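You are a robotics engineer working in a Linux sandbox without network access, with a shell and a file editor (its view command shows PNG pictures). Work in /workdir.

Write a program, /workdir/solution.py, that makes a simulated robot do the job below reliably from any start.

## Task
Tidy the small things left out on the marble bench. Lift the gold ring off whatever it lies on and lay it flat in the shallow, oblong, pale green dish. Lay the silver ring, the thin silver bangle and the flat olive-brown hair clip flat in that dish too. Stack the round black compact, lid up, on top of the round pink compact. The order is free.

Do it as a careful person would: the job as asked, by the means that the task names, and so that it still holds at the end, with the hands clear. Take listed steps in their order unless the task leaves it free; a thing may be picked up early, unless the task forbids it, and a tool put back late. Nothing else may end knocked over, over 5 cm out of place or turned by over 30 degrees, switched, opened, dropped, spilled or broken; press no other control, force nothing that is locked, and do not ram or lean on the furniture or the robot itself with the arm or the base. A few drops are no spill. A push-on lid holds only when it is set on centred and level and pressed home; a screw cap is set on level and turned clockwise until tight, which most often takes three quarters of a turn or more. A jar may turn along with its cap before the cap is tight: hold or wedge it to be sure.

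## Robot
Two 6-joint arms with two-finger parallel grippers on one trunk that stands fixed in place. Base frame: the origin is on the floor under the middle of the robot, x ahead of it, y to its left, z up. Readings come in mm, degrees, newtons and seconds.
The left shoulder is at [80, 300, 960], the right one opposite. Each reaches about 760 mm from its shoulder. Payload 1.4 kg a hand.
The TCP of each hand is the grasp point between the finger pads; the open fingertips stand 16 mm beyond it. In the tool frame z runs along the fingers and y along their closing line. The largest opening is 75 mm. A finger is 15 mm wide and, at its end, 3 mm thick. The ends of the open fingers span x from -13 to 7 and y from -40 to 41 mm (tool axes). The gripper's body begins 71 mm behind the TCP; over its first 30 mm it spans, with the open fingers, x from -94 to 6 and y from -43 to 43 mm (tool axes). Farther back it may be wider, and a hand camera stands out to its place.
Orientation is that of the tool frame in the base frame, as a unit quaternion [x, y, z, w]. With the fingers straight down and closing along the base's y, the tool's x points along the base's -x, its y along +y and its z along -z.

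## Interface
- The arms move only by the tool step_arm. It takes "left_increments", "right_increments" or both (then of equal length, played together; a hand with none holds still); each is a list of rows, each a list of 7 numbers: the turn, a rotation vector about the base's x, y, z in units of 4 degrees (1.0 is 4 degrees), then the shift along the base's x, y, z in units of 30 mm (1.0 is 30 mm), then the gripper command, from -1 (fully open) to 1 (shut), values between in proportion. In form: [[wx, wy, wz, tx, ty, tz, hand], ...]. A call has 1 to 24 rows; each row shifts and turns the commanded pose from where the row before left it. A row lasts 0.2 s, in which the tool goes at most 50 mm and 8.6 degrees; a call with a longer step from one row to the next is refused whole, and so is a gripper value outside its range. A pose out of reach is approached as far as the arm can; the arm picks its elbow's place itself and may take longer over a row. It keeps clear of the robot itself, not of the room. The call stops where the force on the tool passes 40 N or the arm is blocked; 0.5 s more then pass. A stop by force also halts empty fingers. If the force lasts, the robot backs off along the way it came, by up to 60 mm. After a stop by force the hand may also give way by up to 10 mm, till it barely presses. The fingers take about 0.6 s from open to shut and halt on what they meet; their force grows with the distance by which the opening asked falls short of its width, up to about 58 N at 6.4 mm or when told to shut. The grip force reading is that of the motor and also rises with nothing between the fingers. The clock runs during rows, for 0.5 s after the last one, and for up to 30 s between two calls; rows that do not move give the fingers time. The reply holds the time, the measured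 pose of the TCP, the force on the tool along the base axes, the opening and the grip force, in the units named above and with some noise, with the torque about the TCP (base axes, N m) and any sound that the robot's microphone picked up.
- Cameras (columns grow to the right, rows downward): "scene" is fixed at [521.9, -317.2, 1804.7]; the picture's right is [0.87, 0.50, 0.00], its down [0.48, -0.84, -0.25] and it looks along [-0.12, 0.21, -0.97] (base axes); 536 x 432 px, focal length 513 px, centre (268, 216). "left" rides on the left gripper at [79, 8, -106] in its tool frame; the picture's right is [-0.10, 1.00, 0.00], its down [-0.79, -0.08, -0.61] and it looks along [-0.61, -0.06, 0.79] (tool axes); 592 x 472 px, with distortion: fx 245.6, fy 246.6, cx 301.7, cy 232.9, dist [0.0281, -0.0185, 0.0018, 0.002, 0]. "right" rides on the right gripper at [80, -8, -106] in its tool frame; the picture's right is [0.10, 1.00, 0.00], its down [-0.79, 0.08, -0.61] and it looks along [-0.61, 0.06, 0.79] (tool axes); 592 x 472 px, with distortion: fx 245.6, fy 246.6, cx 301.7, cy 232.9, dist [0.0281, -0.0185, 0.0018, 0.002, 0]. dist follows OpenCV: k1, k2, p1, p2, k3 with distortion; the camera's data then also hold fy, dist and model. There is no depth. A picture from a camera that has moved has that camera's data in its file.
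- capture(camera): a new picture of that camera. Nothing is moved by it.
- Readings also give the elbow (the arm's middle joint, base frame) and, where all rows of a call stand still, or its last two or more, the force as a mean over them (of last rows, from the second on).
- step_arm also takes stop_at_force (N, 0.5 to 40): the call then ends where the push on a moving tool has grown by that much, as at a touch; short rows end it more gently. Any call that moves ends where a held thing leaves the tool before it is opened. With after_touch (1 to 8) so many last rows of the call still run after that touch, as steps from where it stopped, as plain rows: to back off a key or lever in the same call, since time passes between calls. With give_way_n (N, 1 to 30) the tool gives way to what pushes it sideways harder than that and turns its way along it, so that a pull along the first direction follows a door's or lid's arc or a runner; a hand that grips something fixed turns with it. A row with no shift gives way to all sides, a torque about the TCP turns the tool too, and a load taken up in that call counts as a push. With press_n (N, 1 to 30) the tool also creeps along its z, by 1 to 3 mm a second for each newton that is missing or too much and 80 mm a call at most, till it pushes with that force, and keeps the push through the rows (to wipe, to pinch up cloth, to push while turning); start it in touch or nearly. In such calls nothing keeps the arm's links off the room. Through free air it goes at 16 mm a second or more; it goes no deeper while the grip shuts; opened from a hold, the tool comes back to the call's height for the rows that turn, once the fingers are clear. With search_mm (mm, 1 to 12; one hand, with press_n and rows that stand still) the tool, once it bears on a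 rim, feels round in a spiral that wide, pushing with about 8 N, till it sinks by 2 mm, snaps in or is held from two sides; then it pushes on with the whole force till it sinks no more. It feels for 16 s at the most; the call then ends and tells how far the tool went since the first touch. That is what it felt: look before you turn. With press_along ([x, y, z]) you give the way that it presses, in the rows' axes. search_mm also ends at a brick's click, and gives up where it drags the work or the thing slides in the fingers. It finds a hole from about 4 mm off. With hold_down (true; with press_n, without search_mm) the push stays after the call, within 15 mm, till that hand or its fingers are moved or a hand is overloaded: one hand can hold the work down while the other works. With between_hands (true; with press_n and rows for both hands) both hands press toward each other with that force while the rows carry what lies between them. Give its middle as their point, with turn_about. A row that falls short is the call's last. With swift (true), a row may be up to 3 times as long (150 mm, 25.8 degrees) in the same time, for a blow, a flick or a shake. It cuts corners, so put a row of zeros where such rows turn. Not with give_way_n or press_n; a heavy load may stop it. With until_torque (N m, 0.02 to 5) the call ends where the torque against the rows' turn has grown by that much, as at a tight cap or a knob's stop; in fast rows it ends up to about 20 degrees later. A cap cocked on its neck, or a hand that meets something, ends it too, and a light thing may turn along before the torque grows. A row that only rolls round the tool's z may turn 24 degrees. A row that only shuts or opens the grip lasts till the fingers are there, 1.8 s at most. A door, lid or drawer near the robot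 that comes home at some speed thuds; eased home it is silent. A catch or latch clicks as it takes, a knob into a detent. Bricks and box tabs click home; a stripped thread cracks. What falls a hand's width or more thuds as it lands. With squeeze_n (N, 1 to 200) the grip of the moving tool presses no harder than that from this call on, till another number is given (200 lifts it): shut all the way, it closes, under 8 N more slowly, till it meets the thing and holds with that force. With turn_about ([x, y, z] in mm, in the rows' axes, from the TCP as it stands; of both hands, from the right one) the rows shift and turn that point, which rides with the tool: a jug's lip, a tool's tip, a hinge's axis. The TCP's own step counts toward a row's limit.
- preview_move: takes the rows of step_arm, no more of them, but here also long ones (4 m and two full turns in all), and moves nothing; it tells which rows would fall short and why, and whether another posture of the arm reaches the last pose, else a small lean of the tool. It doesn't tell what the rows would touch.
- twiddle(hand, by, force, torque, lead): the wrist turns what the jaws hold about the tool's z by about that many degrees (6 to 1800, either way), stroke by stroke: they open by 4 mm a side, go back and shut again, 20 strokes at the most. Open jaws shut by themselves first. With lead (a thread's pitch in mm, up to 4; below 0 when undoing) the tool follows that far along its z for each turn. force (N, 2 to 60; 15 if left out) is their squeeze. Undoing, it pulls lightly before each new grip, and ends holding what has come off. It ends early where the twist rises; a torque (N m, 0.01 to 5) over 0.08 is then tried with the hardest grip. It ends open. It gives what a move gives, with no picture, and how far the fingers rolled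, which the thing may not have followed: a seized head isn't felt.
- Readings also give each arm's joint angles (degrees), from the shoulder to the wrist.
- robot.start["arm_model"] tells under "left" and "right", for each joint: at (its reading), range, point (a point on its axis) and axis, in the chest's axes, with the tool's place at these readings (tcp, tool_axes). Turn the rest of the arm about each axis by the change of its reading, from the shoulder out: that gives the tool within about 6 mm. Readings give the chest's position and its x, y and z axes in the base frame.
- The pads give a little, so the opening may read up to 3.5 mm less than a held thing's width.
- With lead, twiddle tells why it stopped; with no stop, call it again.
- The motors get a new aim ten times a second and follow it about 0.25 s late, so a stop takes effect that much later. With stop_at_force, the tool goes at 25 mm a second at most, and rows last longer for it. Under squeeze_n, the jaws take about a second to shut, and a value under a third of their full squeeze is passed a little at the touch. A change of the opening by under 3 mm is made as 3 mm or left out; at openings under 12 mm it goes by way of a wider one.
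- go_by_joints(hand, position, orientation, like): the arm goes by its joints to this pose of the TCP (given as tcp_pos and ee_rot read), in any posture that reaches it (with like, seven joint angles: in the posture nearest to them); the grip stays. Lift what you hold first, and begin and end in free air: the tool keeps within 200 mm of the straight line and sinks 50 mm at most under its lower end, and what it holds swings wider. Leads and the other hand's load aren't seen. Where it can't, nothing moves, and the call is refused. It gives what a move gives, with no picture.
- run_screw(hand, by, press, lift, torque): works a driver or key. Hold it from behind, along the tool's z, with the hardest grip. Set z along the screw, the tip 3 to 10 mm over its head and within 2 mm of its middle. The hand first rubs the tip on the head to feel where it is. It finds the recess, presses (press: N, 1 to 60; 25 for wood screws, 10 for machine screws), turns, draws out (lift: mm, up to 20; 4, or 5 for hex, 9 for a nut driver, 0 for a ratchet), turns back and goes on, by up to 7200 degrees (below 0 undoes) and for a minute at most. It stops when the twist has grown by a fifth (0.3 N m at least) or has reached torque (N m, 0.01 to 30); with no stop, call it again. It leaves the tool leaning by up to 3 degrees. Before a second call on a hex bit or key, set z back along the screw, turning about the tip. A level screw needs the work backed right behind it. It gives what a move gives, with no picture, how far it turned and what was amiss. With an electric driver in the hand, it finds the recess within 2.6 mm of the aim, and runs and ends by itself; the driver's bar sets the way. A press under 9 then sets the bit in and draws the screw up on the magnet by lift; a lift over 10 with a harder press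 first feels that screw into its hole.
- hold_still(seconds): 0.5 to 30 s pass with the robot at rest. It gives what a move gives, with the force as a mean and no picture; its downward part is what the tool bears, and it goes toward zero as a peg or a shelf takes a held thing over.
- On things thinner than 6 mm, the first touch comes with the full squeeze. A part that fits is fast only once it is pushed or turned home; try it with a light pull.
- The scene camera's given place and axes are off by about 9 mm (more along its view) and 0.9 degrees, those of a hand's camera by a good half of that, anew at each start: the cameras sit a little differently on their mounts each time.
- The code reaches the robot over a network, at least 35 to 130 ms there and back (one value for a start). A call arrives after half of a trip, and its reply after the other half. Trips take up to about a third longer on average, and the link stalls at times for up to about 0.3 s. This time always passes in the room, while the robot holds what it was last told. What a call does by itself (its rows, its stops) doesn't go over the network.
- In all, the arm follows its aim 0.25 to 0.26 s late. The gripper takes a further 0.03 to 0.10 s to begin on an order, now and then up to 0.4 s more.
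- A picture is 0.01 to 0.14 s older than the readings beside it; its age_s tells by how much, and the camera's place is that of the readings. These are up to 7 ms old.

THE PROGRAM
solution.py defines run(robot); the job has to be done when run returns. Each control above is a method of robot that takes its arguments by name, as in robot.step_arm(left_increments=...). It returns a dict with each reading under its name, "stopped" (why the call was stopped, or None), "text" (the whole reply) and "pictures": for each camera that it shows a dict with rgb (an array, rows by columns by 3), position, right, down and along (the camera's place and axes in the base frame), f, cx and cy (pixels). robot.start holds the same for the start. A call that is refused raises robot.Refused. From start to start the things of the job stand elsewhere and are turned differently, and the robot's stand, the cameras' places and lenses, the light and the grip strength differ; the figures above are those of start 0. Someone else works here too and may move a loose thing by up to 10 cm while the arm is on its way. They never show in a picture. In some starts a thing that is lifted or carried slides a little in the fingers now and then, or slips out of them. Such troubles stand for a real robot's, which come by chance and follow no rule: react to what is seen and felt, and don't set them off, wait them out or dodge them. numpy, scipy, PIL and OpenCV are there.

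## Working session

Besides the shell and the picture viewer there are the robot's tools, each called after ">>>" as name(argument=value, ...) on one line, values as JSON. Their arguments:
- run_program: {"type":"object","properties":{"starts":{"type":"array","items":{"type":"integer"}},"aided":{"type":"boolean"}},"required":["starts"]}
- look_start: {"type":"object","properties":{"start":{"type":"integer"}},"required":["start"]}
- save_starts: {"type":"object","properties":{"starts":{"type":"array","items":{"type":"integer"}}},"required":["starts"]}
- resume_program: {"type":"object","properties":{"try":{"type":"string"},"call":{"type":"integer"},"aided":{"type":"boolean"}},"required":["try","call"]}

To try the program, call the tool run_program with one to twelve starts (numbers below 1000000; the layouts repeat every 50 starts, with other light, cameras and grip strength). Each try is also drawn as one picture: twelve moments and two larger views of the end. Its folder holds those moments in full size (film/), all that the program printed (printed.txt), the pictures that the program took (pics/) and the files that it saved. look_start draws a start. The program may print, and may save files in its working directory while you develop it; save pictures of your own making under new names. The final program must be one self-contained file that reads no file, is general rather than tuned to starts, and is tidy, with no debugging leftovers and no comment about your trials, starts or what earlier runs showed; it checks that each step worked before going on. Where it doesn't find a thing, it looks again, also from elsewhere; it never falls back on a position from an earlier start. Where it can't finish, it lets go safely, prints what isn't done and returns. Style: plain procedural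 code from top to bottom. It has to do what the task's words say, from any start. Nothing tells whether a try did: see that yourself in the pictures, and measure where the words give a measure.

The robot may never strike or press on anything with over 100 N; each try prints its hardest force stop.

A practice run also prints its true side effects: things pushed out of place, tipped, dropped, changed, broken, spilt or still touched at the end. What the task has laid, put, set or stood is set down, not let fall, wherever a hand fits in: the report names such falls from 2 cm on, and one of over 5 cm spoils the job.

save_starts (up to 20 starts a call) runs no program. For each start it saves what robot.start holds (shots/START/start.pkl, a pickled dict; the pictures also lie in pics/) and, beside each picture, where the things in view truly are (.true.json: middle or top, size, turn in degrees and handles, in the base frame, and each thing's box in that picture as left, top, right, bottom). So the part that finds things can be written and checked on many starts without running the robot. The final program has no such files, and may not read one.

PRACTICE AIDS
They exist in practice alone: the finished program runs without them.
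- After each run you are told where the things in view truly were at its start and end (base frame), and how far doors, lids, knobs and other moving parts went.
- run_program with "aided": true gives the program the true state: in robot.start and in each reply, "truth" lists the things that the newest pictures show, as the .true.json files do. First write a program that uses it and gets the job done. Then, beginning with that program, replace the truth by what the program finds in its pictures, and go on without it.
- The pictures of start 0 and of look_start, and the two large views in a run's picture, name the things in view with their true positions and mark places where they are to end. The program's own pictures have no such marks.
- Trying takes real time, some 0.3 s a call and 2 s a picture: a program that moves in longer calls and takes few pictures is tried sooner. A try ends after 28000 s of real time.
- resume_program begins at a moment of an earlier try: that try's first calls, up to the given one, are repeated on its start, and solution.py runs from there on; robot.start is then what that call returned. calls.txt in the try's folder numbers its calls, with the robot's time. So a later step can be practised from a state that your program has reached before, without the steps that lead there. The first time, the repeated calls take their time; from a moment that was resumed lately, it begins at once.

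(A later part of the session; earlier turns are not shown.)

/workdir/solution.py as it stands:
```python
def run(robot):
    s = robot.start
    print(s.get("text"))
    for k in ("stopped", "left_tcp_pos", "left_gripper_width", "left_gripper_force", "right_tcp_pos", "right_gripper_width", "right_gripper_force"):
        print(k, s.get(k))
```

```bash
cd /workdir && cp bak/final.py solution.py && ls dev bak
```

```text
bak:
core1.py
core10.py
core11.py
core12.py
core13.py
core14.py
core15.py
core2.py
core3.py
core4.py
core5.py
core6.py
core7.py
core8.py
core9.py
final.py

dev:
build.py
c1.py
c2.py
c3.py
c4.py
chk.py
core.py
d1.py
d2.py
d3.py
det.py
drop.py
ds.py
e1.py
e2.py
e3.py
e4.py
e5.py
e6.py
e7.py
e8.py
e9.py
ed.py
ev.sh
f1.py
f2.py
f3.py
f4.py
g1.py
j1.py
j2.py
j3.py
j4.py
j5.py
kin.py
lib.py
mkrel.py
mont.py
mv.py
o1.py
p.py
pl.py
plot.py
q.py
r1.py
resume.py
s1.py
sc.py
show.py
sum.sh
t1.py
tail.py
tr.py
vis.py
vw.py
w1.py
w2.py
```

```bash
cd /workdir && sed -n 400,800p solution.py
```

```text
        _, labels = cv2.connectedComponents(cv2.morphologyEx(dark.astype(np.uint8), cv2.MORPH_OPEN, disc(3)))
        finger = labels == 1 + np.bincount(labels[-1], minlength=2)[1:].argmax()
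        ys, xs = np.nonzero(finger)
        if len(ys) < 500 or ys.min() < 20:
            return None
        x, y = int(xs[ys < ys.min() + 6].mean()), ys.min()
        around = box[y - 16:y + 50, max(x - 24, 0):x + 24]
        edge = (np.percentile(around, 8) + np.median(around[:10])) / 2
        ys, xs = np.nonzero((cv2.dilate(finger.astype(np.uint8), disc(5)) > 0) & (box < edge))
        y = np.sort(ys)[8]
        if not 4 < np.count_nonzero((ys >= y + 8) & (ys < y + 12)) / 16 < 10:
            return None
        tip = np.array([left, top]) + (np.array([xs[ys < y + 10].mean(), y]) + 0.5) / 4 - 0.5
        ray = arm.camera_axes @ unit(np.append(cv2.undistortPoints(tip[None, None], matrix, view.lens), 1))
        rows.append(np.eye(3) - np.outer(ray, ray))
        targets.append(-rows[-1] @ offset)
    rows, targets = np.vstack(rows), np.concatenate(targets)
    tips = np.linalg.lstsq(rows, targets, rcond=None)[0]
    return tips if length(rows @ tips - targets) < 1.3 and length(tips - nominal) < 25 else None


# ---------------------------------------------------------------- the map, and matching to it

def make_map(view):
    """The scene picture laid onto the bench top, with the bare marble and the bench's front edge."""
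    xs, ys = np.arange(220, 950, CELL), np.arange(-620, 620, CELL)
    points = combinations(xs, ys, [BENCH]).reshape(len(xs), len(ys), 3)
    balance(view, points[(points[..., 0] > 480) & (np.abs(points[..., 1]) < 400)][::5])
    pixels = project(view, points)
    shown = cv2.erode((sample(view.free, pixels) > 0.99).astype(np.uint8), disc(2)) > 0
    tones = sample(view.tones, pixels)
    smooth = blur(tones, 1.2)
    marble = (shown & colours(smooth)["marble"] & (smooth[..., 0] > -0.45)).astype(np.uint8)
    _, labels, sizes, _ = cv2.connectedComponentsWithStats(cv2.morphologyEx(marble, cv2.MORPH_OPEN, disc(4)))
    marble = labels == 1 + sizes[1:, 4].argmax()
    first = marble.argmax(0)
    columns = np.nonzero((first > 6) & shown[np.maximum(first - 6, 0), np.arange(len(ys))])[0]
    edge = [0.0, np.median(xs[first[columns]])]
    for band in (20, 8, 4):
        near = columns[np.abs(xs[first[columns]] - np.polyval(edge, ys[columns])) < band]
        edge = np.polyfit(ys[near], xs[first[near]], 1)
    inward = points[..., 0] - np.polyval(edge, points[..., 1])
    return SimpleNamespace(
        points=points, light=tones[..., 0].copy(), edge=edge, occupied=shown & ~marble & (inward > 8),
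        bare=cv2.erode((marble & (inward > 0)).astype(np.uint8), disc(3)).astype(np.float32))


def from_edge(chart, points):
    return points[..., 0] - np.polyval(chart.edge, points[..., 1])


def on_map(chart, layer, points):
    cells = ((points[..., :2] - chart.points[0, 0, :2]) / CELL)[..., ::-1]
    return sample(layer, np.clip(cells, 0, np.array(layer.shape[::-1]) - 1)).astype(float)


def map_window(chart, view, stride):
    """The part of the map that a hand camera sees well."""
    reach = np.clip(2.2 * (view.place[2] - BENCH) + 50, 170, 360)
    middle = view.place[:2] + unit(view.axes[:2, 2]) * reach * 0.45 - chart.points[0, 0, :2]
    low = np.clip((middle - reach) / CELL, 0, np.array(chart.bare.shape) - 30).astype(int)
    high = np.maximum((middle + reach) / CELL, low + 30).astype(int)
    part = slice(low[0], high[0], stride), slice(low[1], high[1], stride)
    return chart.points[part], blur(chart.light, 0.45 * stride - 0.35)[part], chart.bare[part]


def veins(light, mask, fine, coarse):
    """Band-passed lightness within a mask."""
    sharp, broad = (blur(light * mask, sigma) / (blur(mask, sigma) + 1e-4) for sigma in (fine, coarse))
    return np.clip(sharp - broad, -0.1, 0.1) * mask


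def laid_on_map(view, place, axes, points):
    """A hand picture's lightness, its bare marble and the length of its pixels, at map points."""
    offsets = points - place
    pixels = pixels_of(view, offsets @ axes)
    coarseness = dot(offsets, offsets) / max(place[2] - BENCH, 10) / view.focal[0]
    return sample(view.light, pixels), (sample(view.bare, pixels) > 0.99).astype(np.float32), coarseness


def rough_matches(chart, view):
    """The likeliest camera poses, from a coarse search round the view's own pose."""
    points, light, bare = map_window(chart, view, 3)
    size, margin = 3 * CELL, 13
    pattern = cv2.copyMakeBorder(veins(light, bare, 3.5 / size, 14 / size), *[margin] * 4, cv2.BORDER_CONSTANT)
    ray = unit(view.axes[:, 2] * [1, 1, 0]) * 0.9 - UP
    aim = view.place + ray * (view.place[2] - BENCH)
    angles, matches = np.radians([-6, -3, 0, 3, 6]), []
    for *spin, higher in combinations(angles, angles, angles, [-14, 0, 14]):
        turned = turn(spin) @ ray
        place, axes = aim + turned * (view.place[2] + higher - BENCH) / turned[2], turn(spin) @ view.axes
        seen, mask, coarseness = laid_on_map(view, place, axes, points)
        mask = mask * (coarseness < 7)
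        seen = veins(seen, mask, 3.5 / size, 14 / size)
        energy = (cv2.matchTemplate(pattern ** 2, mask, cv2.TM_CCORR) + 0.02) * ((seen ** 2).sum() + 0.02)
        fit = cv2.matchTemplate(pattern, seen, cv2.TM_CCORR) / np.sqrt(energy)
        shift = (np.array(np.unravel_index(fit.argmax(), fit.shape)) - margin) * size
        matches.append((fit.max(), place + [*shift, 0], axes))
    return [match[1:] for match in sorted(matches, key=lambda match: -match[0])[:3]]


def fine_match(chart, view, place, axes, prior):
    """Move the camera till its picture's veins lie on the map's: correlation, pose and information."""
    for stride, fine, coarse in ((3, 5.0, 20), (2, 3.0, 12), (1, 1.7, 8)):
        points, light, bare = map_window(chart, view, stride)
        size = stride * CELL
        for _ in range(6):
            seen, mask, coarseness = laid_on_map(view, place, axes, points)
            mask = mask * bare * (coarseness < 5 * fine)
            inner = cv2.erode(mask, disc(1)) > 0
            if inner.sum() * size ** 2 < 1500:
                return 0.0, place, axes, None
            weight = 1 / (1 + (coarseness[inner] / (1.5 * fine)) ** 2)
            a, b = veins(seen, mask, 1.15 * fine / size, coarse / size), veins(light, mask, fine / size, coarse / size)
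            a, b = (v / np.float32(np.sqrt(np.average(v[inner] ** 2, weights=weight)) + 1e-6) for v in (a, b))
            gx, gy = (slope[inner] for slope in np.gradient((a + b) / 2, size))
            offsets = points[inner] - place
            normal = np.stack([gx, gy, -(gx * offsets[:, 0] + gy * offsets[:, 1]) / offsets[:, 2]], 1)
            slopes = np.hstack([normal, np.cross(offsets, normal)])
            misfit = (blur((a - b) ** 2 * mask, 2 * fine / size) / (blur(mask, 2 * fine / size) + 1e-4))[inner]
            noise = np.median(misfit) + 1e-3
            trust = weight / (1 + misfit / (3 * noise)) ** 2 * size ** 2 / (8 * np.pi * fine ** 2 * noise)
            information = slopes.T * trust @ slopes
            moved = np.concatenate([place - view.place, turn_of(axes @ view.axes.T)])
            step = 1.3 * np.linalg.solve(information + prior, slopes.T * trust @ (a - b)[inner] - prior @ moved)
            place, axes = place + step[:3], turn(step[3:]) @ axes
            if length(step[:3]) + 100 * length(step[3:]) < 0.06 * fine:
                break
    return np.average((a * b)[inner], weights=weight), place, axes, information


def look(world, arm):
    """Take a hand picture and match it to the map, which also sharpens the fit of the arm's errors."""
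    world.read.update(world.robot.hold_still(seconds=0.5))
    view = view_of(world.robot.capture(camera=arm.name)["pictures"][arm.name])
    view.close = True
    read_place, read_axes = view.place, view.axes
    axes = read_axes @ arm.camera_axes.T
    tcp = read_place - axes @ arm.camera_place
    effects = error_effects(arm, tcp, axes)
    doubt = effects @ fit_errors(arm, tcp, axes) @ effects.T + spread(1.5, 0.4)
    expected = effects @ arm.errors
    view.place, view.axes = read_place + expected[:3], turn(expected[3:]) @ read_axes
    mask_gripper(view, arm, world.read[arm.name + "_gripper_width"])
    points, _, bare = map_window(world.chart, view, 3)
    balance(view, points[bare > 0])
    view.light = blur(view.tones[..., 0], 0.7)
    marble = colours(np.dstack([view.light, blur(view.tones[..., 1:], 1.5)]))["marble"].astype(np.uint8)
    view.bare = cv2.erode(cv2.morphologyEx(marble, cv2.MORPH_CLOSE, disc(1)), disc(4)) * view.free

    def match(starts):
        return max((fine_match(world.chart, view, *start, np.linalg.inv(doubt)) for start in starts),
                   key=lambda result: result[0])

    fit, place, true_axes, information = match([(view.place, view.axes)]) if arm.sightings else (0, 0, 0, 0)
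    if fit < 0.55 and view.place[2] > BENCH + 110:
        fit, place, true_axes, information = match(rough_matches(world.chart, view))
    if fit >= 0.55:
        error = np.concatenate([place - read_place, turn_of(true_axes @ read_axes.T)])
        if (error - expected) @ np.linalg.solve(doubt, error - expected) < 30:
            covariance = np.linalg.inv(information + np.linalg.inv(spread(50, 10)))
            arm.sightings.append(SimpleNamespace(tcp=tcp, axes=axes, effects=effects, error=error,
                                                 covariance=covariance))
            fit_errors(arm, tcp, axes)
            error = effects @ arm.errors
            view.place, view.axes = read_place + error[:3], turn(error[3:]) @ read_axes
    return view


# ---------------------------------------------------------------- finding things

def laid_before(world, name):
    """The things that this one may rest on: those that have not been moved since it was."""
    return [other for other in world.at if other != name and world.moved[other] <= world.moved[name]]


def surface(world, name, points):
    """Height of what a thing would meet at these points: the bench, or another thing that lies flat on it."""
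    height = np.full(points.shape[:-1], BENCH)
    for other in laid_before(world, name) if name in JOBS else ():
        pose = world.at[other]
        if is_flat(pose) and pose[2] < BENCH + 6:
            if other == "dish":
                height = np.where(outside(other, pose, points) < 0, np.maximum(height, BENCH + DISH_FLOOR), height)
            if not is_ring(other):
                top = pose[2] + np.mean(THINGS[other]["tall"])
                height = np.where(gap_to(other, pose, points) < 0.3, np.maximum(height, top), height)
    return height


def settle(world, name, poses):
    """These level poses, each raised and tilted as the thing would come to rest there: with its middle lowest."""
    foot, normals, _, _ = outline(name, poses)
    foot = foot - 2.8 * normals
    within = [foot[:, ::3] * size + poses[:, None, :3] * (1 - size) for size in (0, 0.3, 0.6) if name == "black"]
    foot = np.hstack([foot, (foot + np.roll(foot, 1, 1)) / 2, *within])
    heights, offsets = surface(world, name, foot), (foot - poses[:, None, :3])[..., :2].astype(np.float32)
    poses = np.c_[poses[:, :2], heights.max(1), poses[:, 3:]]
    uneven = np.nonzero(np.ptp(heights, axis=1) > 0)[0]
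    steep, uphill = combinations(np.arange(0, 0.75, 0.05), np.radians(np.arange(0, 360, 15))).T
    rises = (steep * level(uphill).T[:2]).astype(np.float32)
    for part in np.array_split(uneven, 1 + len(uneven) // 300):
        middles = (heights[part, :, None].astype(np.float32) - offsets[part] @ rises).max(1)
        poses[part, 2], poses[part, 4:6] = middles.min(1), rises.T[(middles + steep).argmin(1)]
    return poses


def is_ring(name):
    return name in ("gold", "silver")


def silhouette(view, name, poses):
    """The points of a thing that make its outline in a view, followed by what outline() gives."""
    foot, normals, up, tall = outline(name, poses)
    inset, share = np.array(THINGS[name]["side"], float).T
    to_camera = view.place - foot
    outmost = (inset * dot(up, to_camera)[..., None] + share * (tall * dot(normals, to_camera))[..., None]).argmin(-1)
    return foot - normals * inset[outmost, None] + up * (tall * share[outmost])[..., None], foot, normals, up, tall


def without(view, name, pose):
    """The view, leaving out what a thing at this pose covers: for the dish, all but its opening."""
    rim, foot, normals, up, tall = (part[0] for part in silhouette(view, name, pose[None]))
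    pixels, covered = project(view, rim), np.zeros(view.free.shape, np.uint8)
    if pixels.min() < -900:
        return view
    cv2.fillConvexPoly(covered, cv2.convexHull(pixels.round().astype(np.int32)), 1)
    if name == "dish":
        opening = project(view, foot - normals * (THINGS[name]["wall"] - 0.5) + up * tall[:, None])
        cv2.fillConvexPoly(covered, cv2.convexHull(opening.round().astype(np.int32)), 0)
    return SimpleNamespace(**{**vars(view), "free": view.free * (1 - cv2.dilate(covered, disc(2)))})


def seen_well(view, points):
    """Which points are in the picture, and neither far off nor seen at a flat angle."""
    offsets = view.place - points
    near = length(offsets) < np.minimum(2.9 * offsets[..., 2], 380 if view.close else np.inf)
    return near & (sample(view.free, project(view, points)) > 0.99)


def edge_scores(view, name, poses, gap, softness=1.0):
    """How well a thing's outline fits the picture at each pose, from -1 to 1."""
    thing, scores = THINGS[name], []
    image = view.tones @ np.float32(thing["mix"])

    def step(inner, outer):
        return np.tanh((sample(image, inner) - sample(image, outer)) / (thing["contrast"] * softness))

    for part in np.array_split(poses, 1 + len(poses) // 4000):
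        rim, foot, normals, up, tall = silhouette(view, name, part)
        pixels = project(view, rim)
        along = project(view, rim + np.cross(up, normals)) - pixels
        inward = unit(along[..., ::-1] * [1, -1]) * gap
        score = step(pixels + inward, pixels - inward)
        if name == "bangle":
            # Its wall shows as a dark band, which on the near side ends at a bright bevel.
            near_side = dot(normals, view.place - foot)[..., None] > 0
            bevel = up * 5.8 - normals if view.close else up * 9 - normals * 2.2
            hole = project(view, foot + np.where(near_side, bevel, -normals * 3))
            thin, middle = length(hole - pixels)[..., None] < 2 * gap, (hole + pixels) / 2
            outer = step(np.where(thin, middle, pixels + inward), pixels - inward)
            inner = step(np.where(thin, middle, hole - inward), hole + inward)
            score = 0.6 * np.minimum(outer, inner) + 0.2 * (outer + inner)
        elif is_ring(name) and not view.close:
            # From afar it is a dark circle with glints; edges that cross the circle count against it.
            band, across = project(view, foot - normals * 1.2 + up * 3.3), inward[..., ::-1] * [1, -1]
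            outer, inner = step(band, band - 1.3 * inward), step(band, band + 1.8 * inward)
            score = (np.maximum(outer, -0.5 * outer) + 0.5 * np.abs(inner)
                     - 1.15 * np.abs(step(pixels + across, pixels - across)))
        elif name == "silver":
            mouth = project(view, foot - normals * 2.3 + up * tall[..., None])
            score = (score + step(mouth + inward, mouth - inward)) / 2
        shown = sample(view.free, pixels - 2 * inward) * sample(view.free, pixels + inward) > 0.99
        scores.append((score * shown).sum(1) / np.maximum(shown.sum(1), 0.6 * shown.shape[1]))
    return np.concatenate(scores)


def refine(view, name, pose, reach):
    """The best-fitting pose within reach of this one, and its score."""
    for step in (reach / 4, reach / 12, reach / 36):
        shifts = np.arange(-4, 5) * step
        turns = [0] if is_round(name) else shifts[::2] / THINGS[name]["half"][0]
        poses = pose + combinations(shifts, shifts, [0], turns, [0], [0], [0])
        pose = poses[edge_scores(view, name, poses, 1.6 if step > 1 else 1.2, 2.5).argmax()]
    return pose, edge_scores(view, name, pose[None], 1.8)[0]


def slide_clip(view, gains, pose, reach):
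    """Draw the clip at a pose, and slide it by up to reach pixels to where it covers the most gain."""
    corners = CLIP_CORNERS @ (turn([pose[6], 0, 0]) @ turn([0, 0.19 * (pose[6] == np.pi), 0])).T
    pixels = project(view, pose[:3] + (corners - UP * corners[..., 2].min()) @ axes_of(pose).T)
    origin = np.floor(pixels.min((0, 1))) - 1
    size = np.minimum(pixels.max((0, 1)) - origin + 2, 300).astype(int)
    drawing = np.zeros(3 * size[::-1], np.uint8)
    for part in (pixels - origin) * 3 + 1:
        cv2.fillConvexPoly(drawing, cv2.convexHull((part * 16).astype(np.int32)), 255, shift=4)
    window = cv2.warpAffine(gains, np.c_[np.eye(2), reach - origin], size + 2 * reach)
    covered = cv2.matchTemplate(window, cv2.resize(drawing, size, interpolation=cv2.INTER_AREA) / np.float32(255),
                                cv2.TM_CCORR)
    _, gain, _, place = cv2.minMaxLoc(covered)
    per_mm = project(view, pose[:3] + np.eye(3)[:2]) - project(view, pose[:3])
    return pose + np.r_[(np.array(place) - reach) @ np.linalg.pinv(per_mm), np.zeros(5)], gain


def match_clip(world, view, start):
    """The pose near this one at which the clip's parts fit a hand picture best, and its score.
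    The clip may stand on an edge or lie on its back; the latter counts as flat."""
    scale = view.focal[0] / length(view.place - start[:3])
    image = view.tones @ np.float32(THINGS["clip"]["mix"])
    slopes = np.array(np.gradient(blur(image, 0.8)))
    down, right = slopes / np.sqrt((slopes ** 2).sum(0) + 0.08 ** 2)
    raised = np.tanh((image - blur(image, 12 * scale)) / 0.15 - 1)
    gains = np.float32((0.07 * raised / scale - np.gradient(down, axis=0) - np.gradient(right, axis=1)) * view.free)
    fits = []
    for flip, roll in combinations([0, np.pi], [0, np.pi / 2, -np.pi / 2, np.pi]):
        pose = np.r_[start[:3], start[3] + flip, start[4:6], roll]
        for reach, turns in ((12, np.arange(-3, 4) * 0.1), (4, np.arange(-2, 3) * 0.04), (2, np.arange(-1, 2) * 0.02)):
            tries = pose + combinations([0], [0], [0], turns, [0], [0], [0])
            if reach < 12:
                tries = settle(world, "clip", tries * [1, 1, 1, 1, 0, 0, 1])
            pose, gain = max((slide_clip(view, gains, pose, int(reach * scale) + 1) for pose in tries),
                             key=lambda fit: fit[1])
        fits.append((np.r_[pose[:6], roll * (roll != np.pi)], gain * (0.93 if roll else 1)))
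    pose, gain = max(fits, key=lambda fit: fit[1])
    rim = body_pixels(view, "clip", pose, [1])
    return pose, gain / (cv2.arcLength(np.float32(rim), True) * max(sample(view.free, rim).mean(), 0.6) + 1)


def colour_share(view, pixels, kinds):
    """The share of these pixels that have one of these colours; hidden ones do not count."""
    shown = sample(view.free, pixels) > 0.99
    found = colours(sample(view.tones, pixels[shown]))
    return np.any([found[kind] for kind in kinds], 0).mean() if shown.sum() > 3 else 1.0


def body_pixels(view, name, pose, sizes):
    """Pixels on a thing's outline, shrunk to each of these shares of its size."""
    rim = project(view, silhouette(view, name, pose[None])[0][0])
    return np.vstack([rim.mean(0) + (rim - rim.mean(0)) * size for size in sizes])


def likeness(view, name, pose):
    """From 0 to 1: how much of what lies within the thing's outline has its colour."""
    body = body_pixels(view, name, pose, (0.96,) if name == "bangle" else (0.85, 0.6))
    share = colour_share(view, body, [name] if name != "bangle" else ["silver"])
    if name == "gold":
        share = 2 * share if view.close else max(2 * share, colour_share(view, body, ["pink"]))
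    elif name == "clip":
        share = min(3 * share, colour_share(view, body, ["clip", "black"]))
    elif name == "dish":
        share *= 1.4
    return np.clip((share - 0.25) / 0.5, 0, 1)


def stands_free(world, view, name, pose):
    """From 0 to 1: how much of what lies round the thing's outline is a surface that it may lie on."""
    rim, _, normals, _, _ = silhouette(view, name, pose[None])
    around = np.vstack([rim[0] + normals[0] * 5, rim[0] + normals[0] * 11])
    around = around[from_edge(world.chart, around) > 5]
    for other in set(JOBS) & set(world.at) - {name}:
        around = around[gap_to(other, world.at[other], around) > 6]
    share = colour_share(view, project(view, around), {"shade", "dish", "pink"} - {name})
    return np.clip((share - 0.55) / 0.35, 0, 1)


def roundness(view, name, pose):
    """From 0 to 1: how far the edges on a thing's outline run along it rather than across it."""
    rim, _, normals, up, _ = silhouette(view, name, pose[None])
    pixels = project(view, rim)
    along = unit(project(view, rim + np.cross(up, normals)) - pixels) * 1.8
    over, beside = (np.abs(sample(view.tones, pixels + step) - sample(view.tones, pixels - step))[..., 0]
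                    for step in (along[..., ::-1] * [1, -1], along))
    return (over / (over + beside + 0.03)).mean()


def sheen(view, name, pose):
    """From 0 to 1: how clearly a ring shows its own metal, which sets it apart from the clip and the dish."""
    tones = sample(view.tones, body_pixels(view, name, pose, (0.8, 0.65, 0.5, 0.35, 0.2)))
    _, red, yellow = np.percentile(tones, 88, axis=0)
    return np.clip((yellow - 0.58) / 0.15 if name == "gold" else (red + 0.14) / 0.08, 0, 1)


def sight_gap(world, view, others, spots):
    """How far the line of sight to each spot keeps from these other things."""
    gap = np.full(len(spots), 99.0)
    for other in set(others) & set(world.at):
        pose = world.at[other]
        taller = pose[2] + np.mean(THINGS[other]["tall"]) - spots[:, 2:]
        for share in (0, 0.5, 1):
            points = spots + (view.place - spots) * share * taller / (view.place[2] - spots[:, 2:])
            gap = np.where(taller[:, 0] > 1, np.minimum(gap, gap_to(other, pose, points)), gap)
    return gap


def in_plain_view(world, view, name, poses, anywhere):
    """Which of these poses of a thing would not be hidden by, or mixed up with, the other things."""
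    others = set(THINGS) - {name}
    untouched = anywhere and not world.moved[name] and name not in world.awry
    if is_ring(name) and (untouched or not view.close):
        return sight_gap(world, view, others, poses[:, :3]) > 9
    if is_ring(name) or name == "clip":
```

```bash
cd /workdir && sed -n 800,1132p solution.py
```

```text
    if is_ring(name) or name == "clip":
        return sight_gap(world, view, others - {"dish", "bangle"}, poses[:, :3]) > (3 if anywhere else -3)
    return sight_gap(world, view, ["black"] * (name == "bangle"), poses[:, :3]) > -15


def trust(world, view, name, pose, anywhere):
    """From 0 to 1: how far all but its outline speaks for a thing's having this pose."""
    share = likeness(view, name, pose) * (stands_free(world, view, name, pose) if anywhere else 1)
    if is_ring(name) and view.close:
        gap = sight_gap(world, view, set(THINGS) - {name}, pose[None, :3])[0]
        wanted = np.interp(gap, (6, 12), (0.66, 0.52))
        share *= np.clip(1 + (roundness(view, name, pose) - wanted + 0.08 * (not anywhere)) / 0.08, 0, 1)
        if not is_flat(pose) or BENCH + DISH_FLOOR + 1 < pose[2] < BENCH + 17:
            share *= sheen(view, name, pose)
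    return share * (1 if is_flat(pose) else 0.95)


def best_fit(world, view, name, spots, turns, anywhere):
    """The pose at or near these spots and turns at which a thing fits the picture best, and its score."""
    poses = np.vstack([flat_poses(spots, yaw) for yaw in ([0.0] if is_round(name) else turns)])
    if len(poses) and name in JOBS and (name in world.awry or not anywhere):
        poses = settle(world, name, poses)
    poses = poses[in_plain_view(world, view, name, poses, anywhere)]
    best, best_score = None, 0.15
    if not len(poses):
        return best, best_score
    gap = max(1.5, 0.6 * search_step(name) * view.focal[0] / length(spots.mean(0) - view.place))
    scores = edge_scores(view, name, poses, gap)
    for _ in range(3 if not anywhere else 40 if is_ring(name) else 8):
        if scores.max() < 0.5 * best_score:
            break
        pose = poses[scores.argmax()]
        scores[length(poses[:, :2] - pose[:2]) < max(THINGS[name]["half"][1], 10)] = -1
        if name == "clip" and view.close:
            fits = [match_clip(world, view, pose)]
        else:
            flips = [] if likeness(view, name, pose) < 0.2 else [0, np.pi] if name == "clip" else [0]
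            fits = [refine(view, name, pose + [0, 0, 0, flip, 0, 0, 0], 4.0) for flip in flips]
        for fitted, score in fits:
            score *= trust(world, view, name, fitted, anywhere)
            if score > best_score:
                best, best_score = fitted, score
    return best, best_score


def search_step(name):
    return 2.0 if name in JOBS[:4] else 3.0


def likely_spots(world, view, name):
    """The places in a view that are within reach and where a thing may lie, by the colours there."""
    step = search_step(name)
    spots = combinations(np.arange(250, 830, step), np.arange(-600, 600, step), [BENCH])
    from_arm = np.hypot(spots[:, 0] - 60, np.abs(spots[:, 1]) - 300)
    spots = spots[(from_edge(world.chart, spots) > 5) & (from_arm < 720) & seen_well(view, spots)]
    spots[:, 2] = surface(world, name, spots)
    pixels = project(view, spots + UP * np.mean(THINGS[name]["tall"]) * 0.7)
    likely = sample(cv2.erode(view.free, disc(10), borderValue=0), pixels) > 0.5
    if name in ("dish", "pink", "black", "clip"):
        own = colours(view.tones)[name].astype(np.float32)
        likely &= sample(blur(own, 1.5 if name == "clip" else 7), pixels) > (0.3 if name in ("dish", "clip") else 0.6)
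    if name in world.awry or name not in ("dish", "pink", "black"):
        likely &= on_map(world.chart, world.chart.bulk, spots) < 0.5
    if name == "gold" and name not in world.last_seen and not view.close:
        likely &= spots[:, 2] > BENCH       # to begin with, it lies on something
    for other, place in world.beyond_reach + ([] if view.close else world.mistaken):
        likely &= (length(spots[:, :2] - place) > 15) | (other != name)
    return spots[likely]


def find(world, view, name, near=None, reach=12.0):
    """The pose of a thing in a view, near a given pose or anywhere on the bench, or None.
    A search all over a hand picture asks for a better fit, the more so if the thing already has a place."""
    if name in ("pink", "dish") and "black" in world.at:
        view = without(view, "black", world.at["black"])
    if near is None:
        spots, turns = likely_spots(world, view, name), np.radians(np.arange(0, 180, 9))
    else:
        shifts = np.arange(-reach, reach + 0.1, search_step(name))
        spots = combinations(near[0] + shifts, near[1] + shifts, [BENCH])
        turns = near[3] + np.radians(np.arange(-18, 19, 6))
        if name in JOBS[:4] and is_flat(near) and "dish" in world.at and outside("dish", world.at["dish"], near) < -8:
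            view = without(view, "dish", world.at["dish"])
    pose, score = best_fit(world, view, name, spots, turns, near is None)
    strictness = 1 if near is not None or not view.close else 2.1 if name in world.at else 1.6
    if score < (0.25 if name == "bangle" else 0.4) * strictness:
        return None
    if view.close:
        world.confirmed.add(name)
    return pose


def spot(world, view, name, reach=12.0):
    """Look for a thing near where it was last seen, and note where it is. True if it is there."""
    pose = find(world, view, name, world.at[name], reach)
    if pose is not None:
        world.at[name] = pose
    return pose is not None


def forget(world, name):
    """Give up the place of a thing. A place that only the scene picture gave is not believed again."""
    if name in world.confirmed:
        world.confirmed.remove(name)
        world.last_seen[name] = world.at.pop(name)
        if not is_ring(name):
            world.awry.add(name)
    elif name in world.at:
        world.mistaken.append((name, world.at[name][:2]))
        world.last_seen.setdefault(name, world.at.pop(name))


def may_be_covered(world, name):
    """Whether the black compact may lie over this thing and hide it."""
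    black = world.at.get("black", world.last_seen.get("black"))
    return name == "pink" and black is not None and black[2] > BENCH + 6 and outside(name, world.at[name], black) < 30


def is_gone(world, view, name):
    """Whether a view shows the thing's place without the thing. If it is there, its pose is updated."""
    in_view = seen_well(view, outline(name, world.at[name][None])[0]).mean() > 0.6
    return in_view and not spot(world, view, name) and not may_be_covered(world, name)


def review(world, view, names):
    """Check these things in a view. One that is not in its place, or not yet confirmed there,
    is sought all over the view."""
    for name in [name for name in THINGS if name in names]:
        if name in world.confirmed:
            if not is_gone(world, view, name):
                continue
            forget(world, name)
        pose = find(world, view, name)
        if pose is not None:
            world.at[name] = pose
            mark_clutter(world)
        elif name in world.at and is_gone(world, view, name):
            forget(world, name)


def mark_clutter(world):
    """Map the things on the bench that are none of the job's: the room up to them, and the bulky ones."""
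    chart = world.chart
    for name, pose in world.at.items():
        chart.occupied &= outside(name, pose, chart.points) > 14
    clutter = cv2.morphologyEx(chart.occupied.astype(np.uint8), cv2.MORPH_OPEN, disc(4))
    chart.room = cv2.distanceTransform(1 - clutter, cv2.DIST_L2, 5).clip(max=200) * np.float32(CELL)
    chart.bulk = cv2.dilate(cv2.morphologyEx(clutter, cv2.MORPH_OPEN, disc(11)), disc(6)).astype(np.float32)


def missing(world):
    return [name for name in THINGS if name not in world.at]


# ---------------------------------------------------------------- moving

def send(world, arm, shifts, spins, **options):
    """Play these steps of the arm's aim. False if they were cut short."""
    grip = np.full(len(shifts), 1 - 2 * arm.opening / FULL_OPENING)
    arm.parked = False
    for rows in np.array_split(np.c_[np.degrees(spins) / 4, shifts / 30, grip], 1 + (len(grip) - 1) // 24):
        reply = world.robot.step_arm(**{arm.name + "_increments": rows.tolist()}, **options)
        world.read.update(reply)
        if reply["stopped"] or "out of reach" in reply["text"]:
            arm.aim, arm.lead = read_pose(world.read, arm.name)[0], np.zeros(6)
            return False
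    arm.aim = arm.aim + shifts.sum(0)
    return True


def set_opening(world, arm, opening, **options):
    arm.opening = float(np.clip(opening, 0, FULL_OPENING))
    send(world, arm, np.zeros((1, 3)), np.zeros((1, 3)), **options)


def drive(world, arm, tcp, axes, step):
    """Bring the readings to this pose along a straight line, easing in and out. Each joint's aim
    leads it by its play, and a nearly straight elbow sets a slower pace. False if cut short."""
    start, start_axes = read_pose(world.read, arm.name)
    shift, spin = tcp - start, turn_of(axes @ start_axes.T)

    def angles_at(shares):
        return posture(arm, start + shares[:, None] * shift, turn(shares[:, None] * spin) @ start_axes).angles

    marks = np.linspace(0, 1, 61)
    bends = np.degrees(angles_at(marks)[:, 2])
    even = max(length(shift) / step, length(spin) / 0.1, 0.1) / 60
    rows = np.r_[0, np.cumsum(np.maximum(even, np.abs(np.diff(bends)) / np.interp(bends[1:], *ELBOW_PACE)))]
    count = int(np.ceil(rows[-1]))
    eased = np.r_[0, np.cumsum(np.convolve(np.ones(count), np.ones(min(count + 1, 3))))]
    shares = np.interp(eased / eased[-1], rows / rows[-1], marks)
    angles, leads = angles_at(shares), [arm.lead]
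    for change in np.diff(angles, axis=0):
        leads.append(np.clip(leads[-1] + PLAY * change / PLAY_ONSET, -PLAY, PLAY))
    aims, aim_axes = poses_at(arm, angles + leads)
    pressed = arm.aim - aims[0]
    aims -= shares[:, None] * (pressed - np.clip(pressed, -12, 12))
    arm.lead = leads[-1]
    return send(world, arm, np.diff(aims, axis=0), turn_of(aim_axes[1:] @ aim_axes[:-1].transpose(0, 2, 1)))


def hand_now(world, arm):
    return as_true(arm, *read_pose(world.read, arm.name))


def go(world, arm, tips, axes, step=3.0, spare=0.0):
    """Move the fingertips there, or short of there by what it takes to keep some reach to spare."""
    tcp, read_axes = as_read(arm, tips, axes)
    pose = posture(arm, tcp, read_axes)
    return drive(world, arm, tcp - pose.out * 1.1 * max(0.0, spare - pose.spare), read_axes, step)


def line_up(world, arm, tips, axes, tolerance):
    """Steer till the fingertips are within a tolerance along the closing line, and near otherwise."""
    for _ in range(5):
        miss = tips - hand_now(world, arm)[0]
        if abs(dot(miss, axes[:, 1])) < tolerance and length(miss[:2]) < 3 and -7 < miss[2] < 3:
            return
        go(world, arm, tips, axes)


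def touch_down(world, arm, tips, axes, beyond):
    """Lower the hand till it rests lightly on something, but at most so far beyond tips.
    Gives by how much it stays above them."""
    height, pressed = hand_now(world, arm)[0][2], 0.0
    for _ in range(14):
        above = height - tips[2]
        step = np.clip(0.55 * above, min(above + beyond, 3.5), 9)
        if above + beyond < 1 or not go(world, arm, np.array([*tips[:2], height - step]), axes):
            break
        sunk = height - hand_now(world, arm)[0][2]
        height, pressed = height - sunk, pressed + step - sunk if sunk < 0.5 * step else 0.0
        if pressed > (2.5 if above - sunk < 2.5 else 5 if above - sunk < 5 else 10):
            send(world, arm, UP[None] * min(pressed, 12), np.zeros((1, 3)))
            break
    return hand_now(world, arm)[0][2] - tips[2]


def rise(world, arm, height):
    """Lift the fingertips to a height over the bench: straight up till they are clear, then also inward."""
    for level_height, step, spare in ((min(height, CARRY + 18), 7.0, 0.0), (height, 15.0, 30.0)):
        tips, axes = hand_now(world, arm)
        if tips[2] < BENCH + level_height - 6:
            go(world, arm, np.array([*tips[:2], BENCH + level_height]), axes, step, spare)


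def park(world, arm):
    """Swing the arm out to its side, where it hides nothing from the scene camera."""
    if not arm.parked:
        rise(world, arm, 90)
        heading = SIDES[arm.name] * 1.0
        arm.opening = FULL_OPENING
        tcp = np.array([*(arm.base + 230 * level(heading))[:2], BENCH + 150])
        arm.parked = drive(world, arm, tcp, tool_axes(heading, 0.35), 28.0)


def heading_to(arm, points):
    return np.arctan2(points[..., 1] - arm.base[1], points[..., 0] - arm.base[0])


def route(world, arm, start, end, keep_off=()):
    """Points along a way between two places, bent toward the robot where other things stand close by."""
    inward = -level(heading_to(arm, (start + end) / 2))
    shares = np.linspace(0, 1, 21)
    bulges = np.arange(0, 0.3 * length(end - start) + 1, 15.0)
    bends = np.multiply.outer(bulges, 1 - np.abs(2 * shares - 1))
    ways = start + shares[:, None] * (end - start) + bends[..., None] * inward
    costs = (np.maximum(0, 65 - on_map(world.chart, world.chart.room, ways))
             + 3 * np.maximum(0, 30 - from_edge(world.chart, ways)))
    for name in set(keep_off) & set(world.at):
        costs += 0.5 * np.maximum(0, 35 - outside(name, world.at[name], ways))
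    return ways[(costs.mean(1) + 0.03 * bulges).argmin()]


def follow(world, arm, way, axes, step, spare=0.0):
    """Move the fingertips along a way, turning the hand to these axes meanwhile. False if cut short."""
    start_axes = hand_now(world, arm)[1]
    legs = [(way[-1], axes)]
    if length(way[10] - (way[0] + way[-1]) / 2) > 1 or (spare == 0 and length(way[-1] - way[0]) > 120):
        legs.insert(0, (way[10], turn(turn_of(axes @ start_axes.T) / 2) @ start_axes))
    for tips, leg_axes in legs:
        fit_errors(arm, *as_read(arm, tips, leg_axes))
        if not go(world, arm, tips, leg_axes, step, spare):
            return False
    return True


def hover(world, arm, place, heading, lean, up):
    """Bring the empty hand to a height above a place, standing back the more the higher that is."""
    for other in world.arms.values():
        if other is not arm:
            park(world, other)
    tips = place + UP * up - level(heading_to(arm, place)) * 0.35 * (up - 24)
    rise(world, arm, TRAVEL)
    way = route(world, arm, hand_now(world, arm)[0], tips)
    follow(world, arm, np.linspace(way[0], tips, 21) if arm.parked else way, tool_axes(heading, lean), 28.0, 30.0)


def look_at(world, arm, point, up):
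    """Take a hand picture of a place on the bench from a height. The first such pictures also
    serve to measure the fingertips, each time anew from all that there are by then."""
    point = np.array([*point[:2], BENCH])
    arm.opening = FULL_OPENING
    lean = np.interp(length((point - arm.base)[:2]), (480, 660), (0.3, 0.6))
    hover(world, arm, point, heading_to(arm, point), lean, up)
    view, opening = look(world, arm), world.read[arm.name + "_gripper_width"]
    if len(arm.open_views) < 8 and opening > FULL_OPENING - 1.5:
        arm.open_views.append(view)
        tips = measure_fingertips(arm, arm.open_views, opening) if len(arm.sightings) >= 2 else None
        if tips is not None:
            arm.tips, arm.calibrated = tips, True
    return view


def look_over(world, point, up):
    """Take a picture of a place with the hand that is best placed for it."""
    usable = [arm for arm in world.arms.values() if arm.calibrated]
    return look_at(world, min(usable, key=lambda arm: length(point[:2] - arm.base[:2]) + 60 * arm.parked), point, up)


# ---------------------------------------------------------------- getting to know the bench

def survey(world):
    """With both arms out of the way, seek the missing things in the scene picture.
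    The first such picture also makes the map."""
    for arm in world.arms.values():
        park(world, arm)
    view = view_of(world.robot.capture(camera="scene")["pictures"]["scene"])
    if world.chart is None:
        world.chart = make_map(view)
        mark_clutter(world)
    else:
        balance(view, world.chart.points[world.chart.bare > 0][::9])
```

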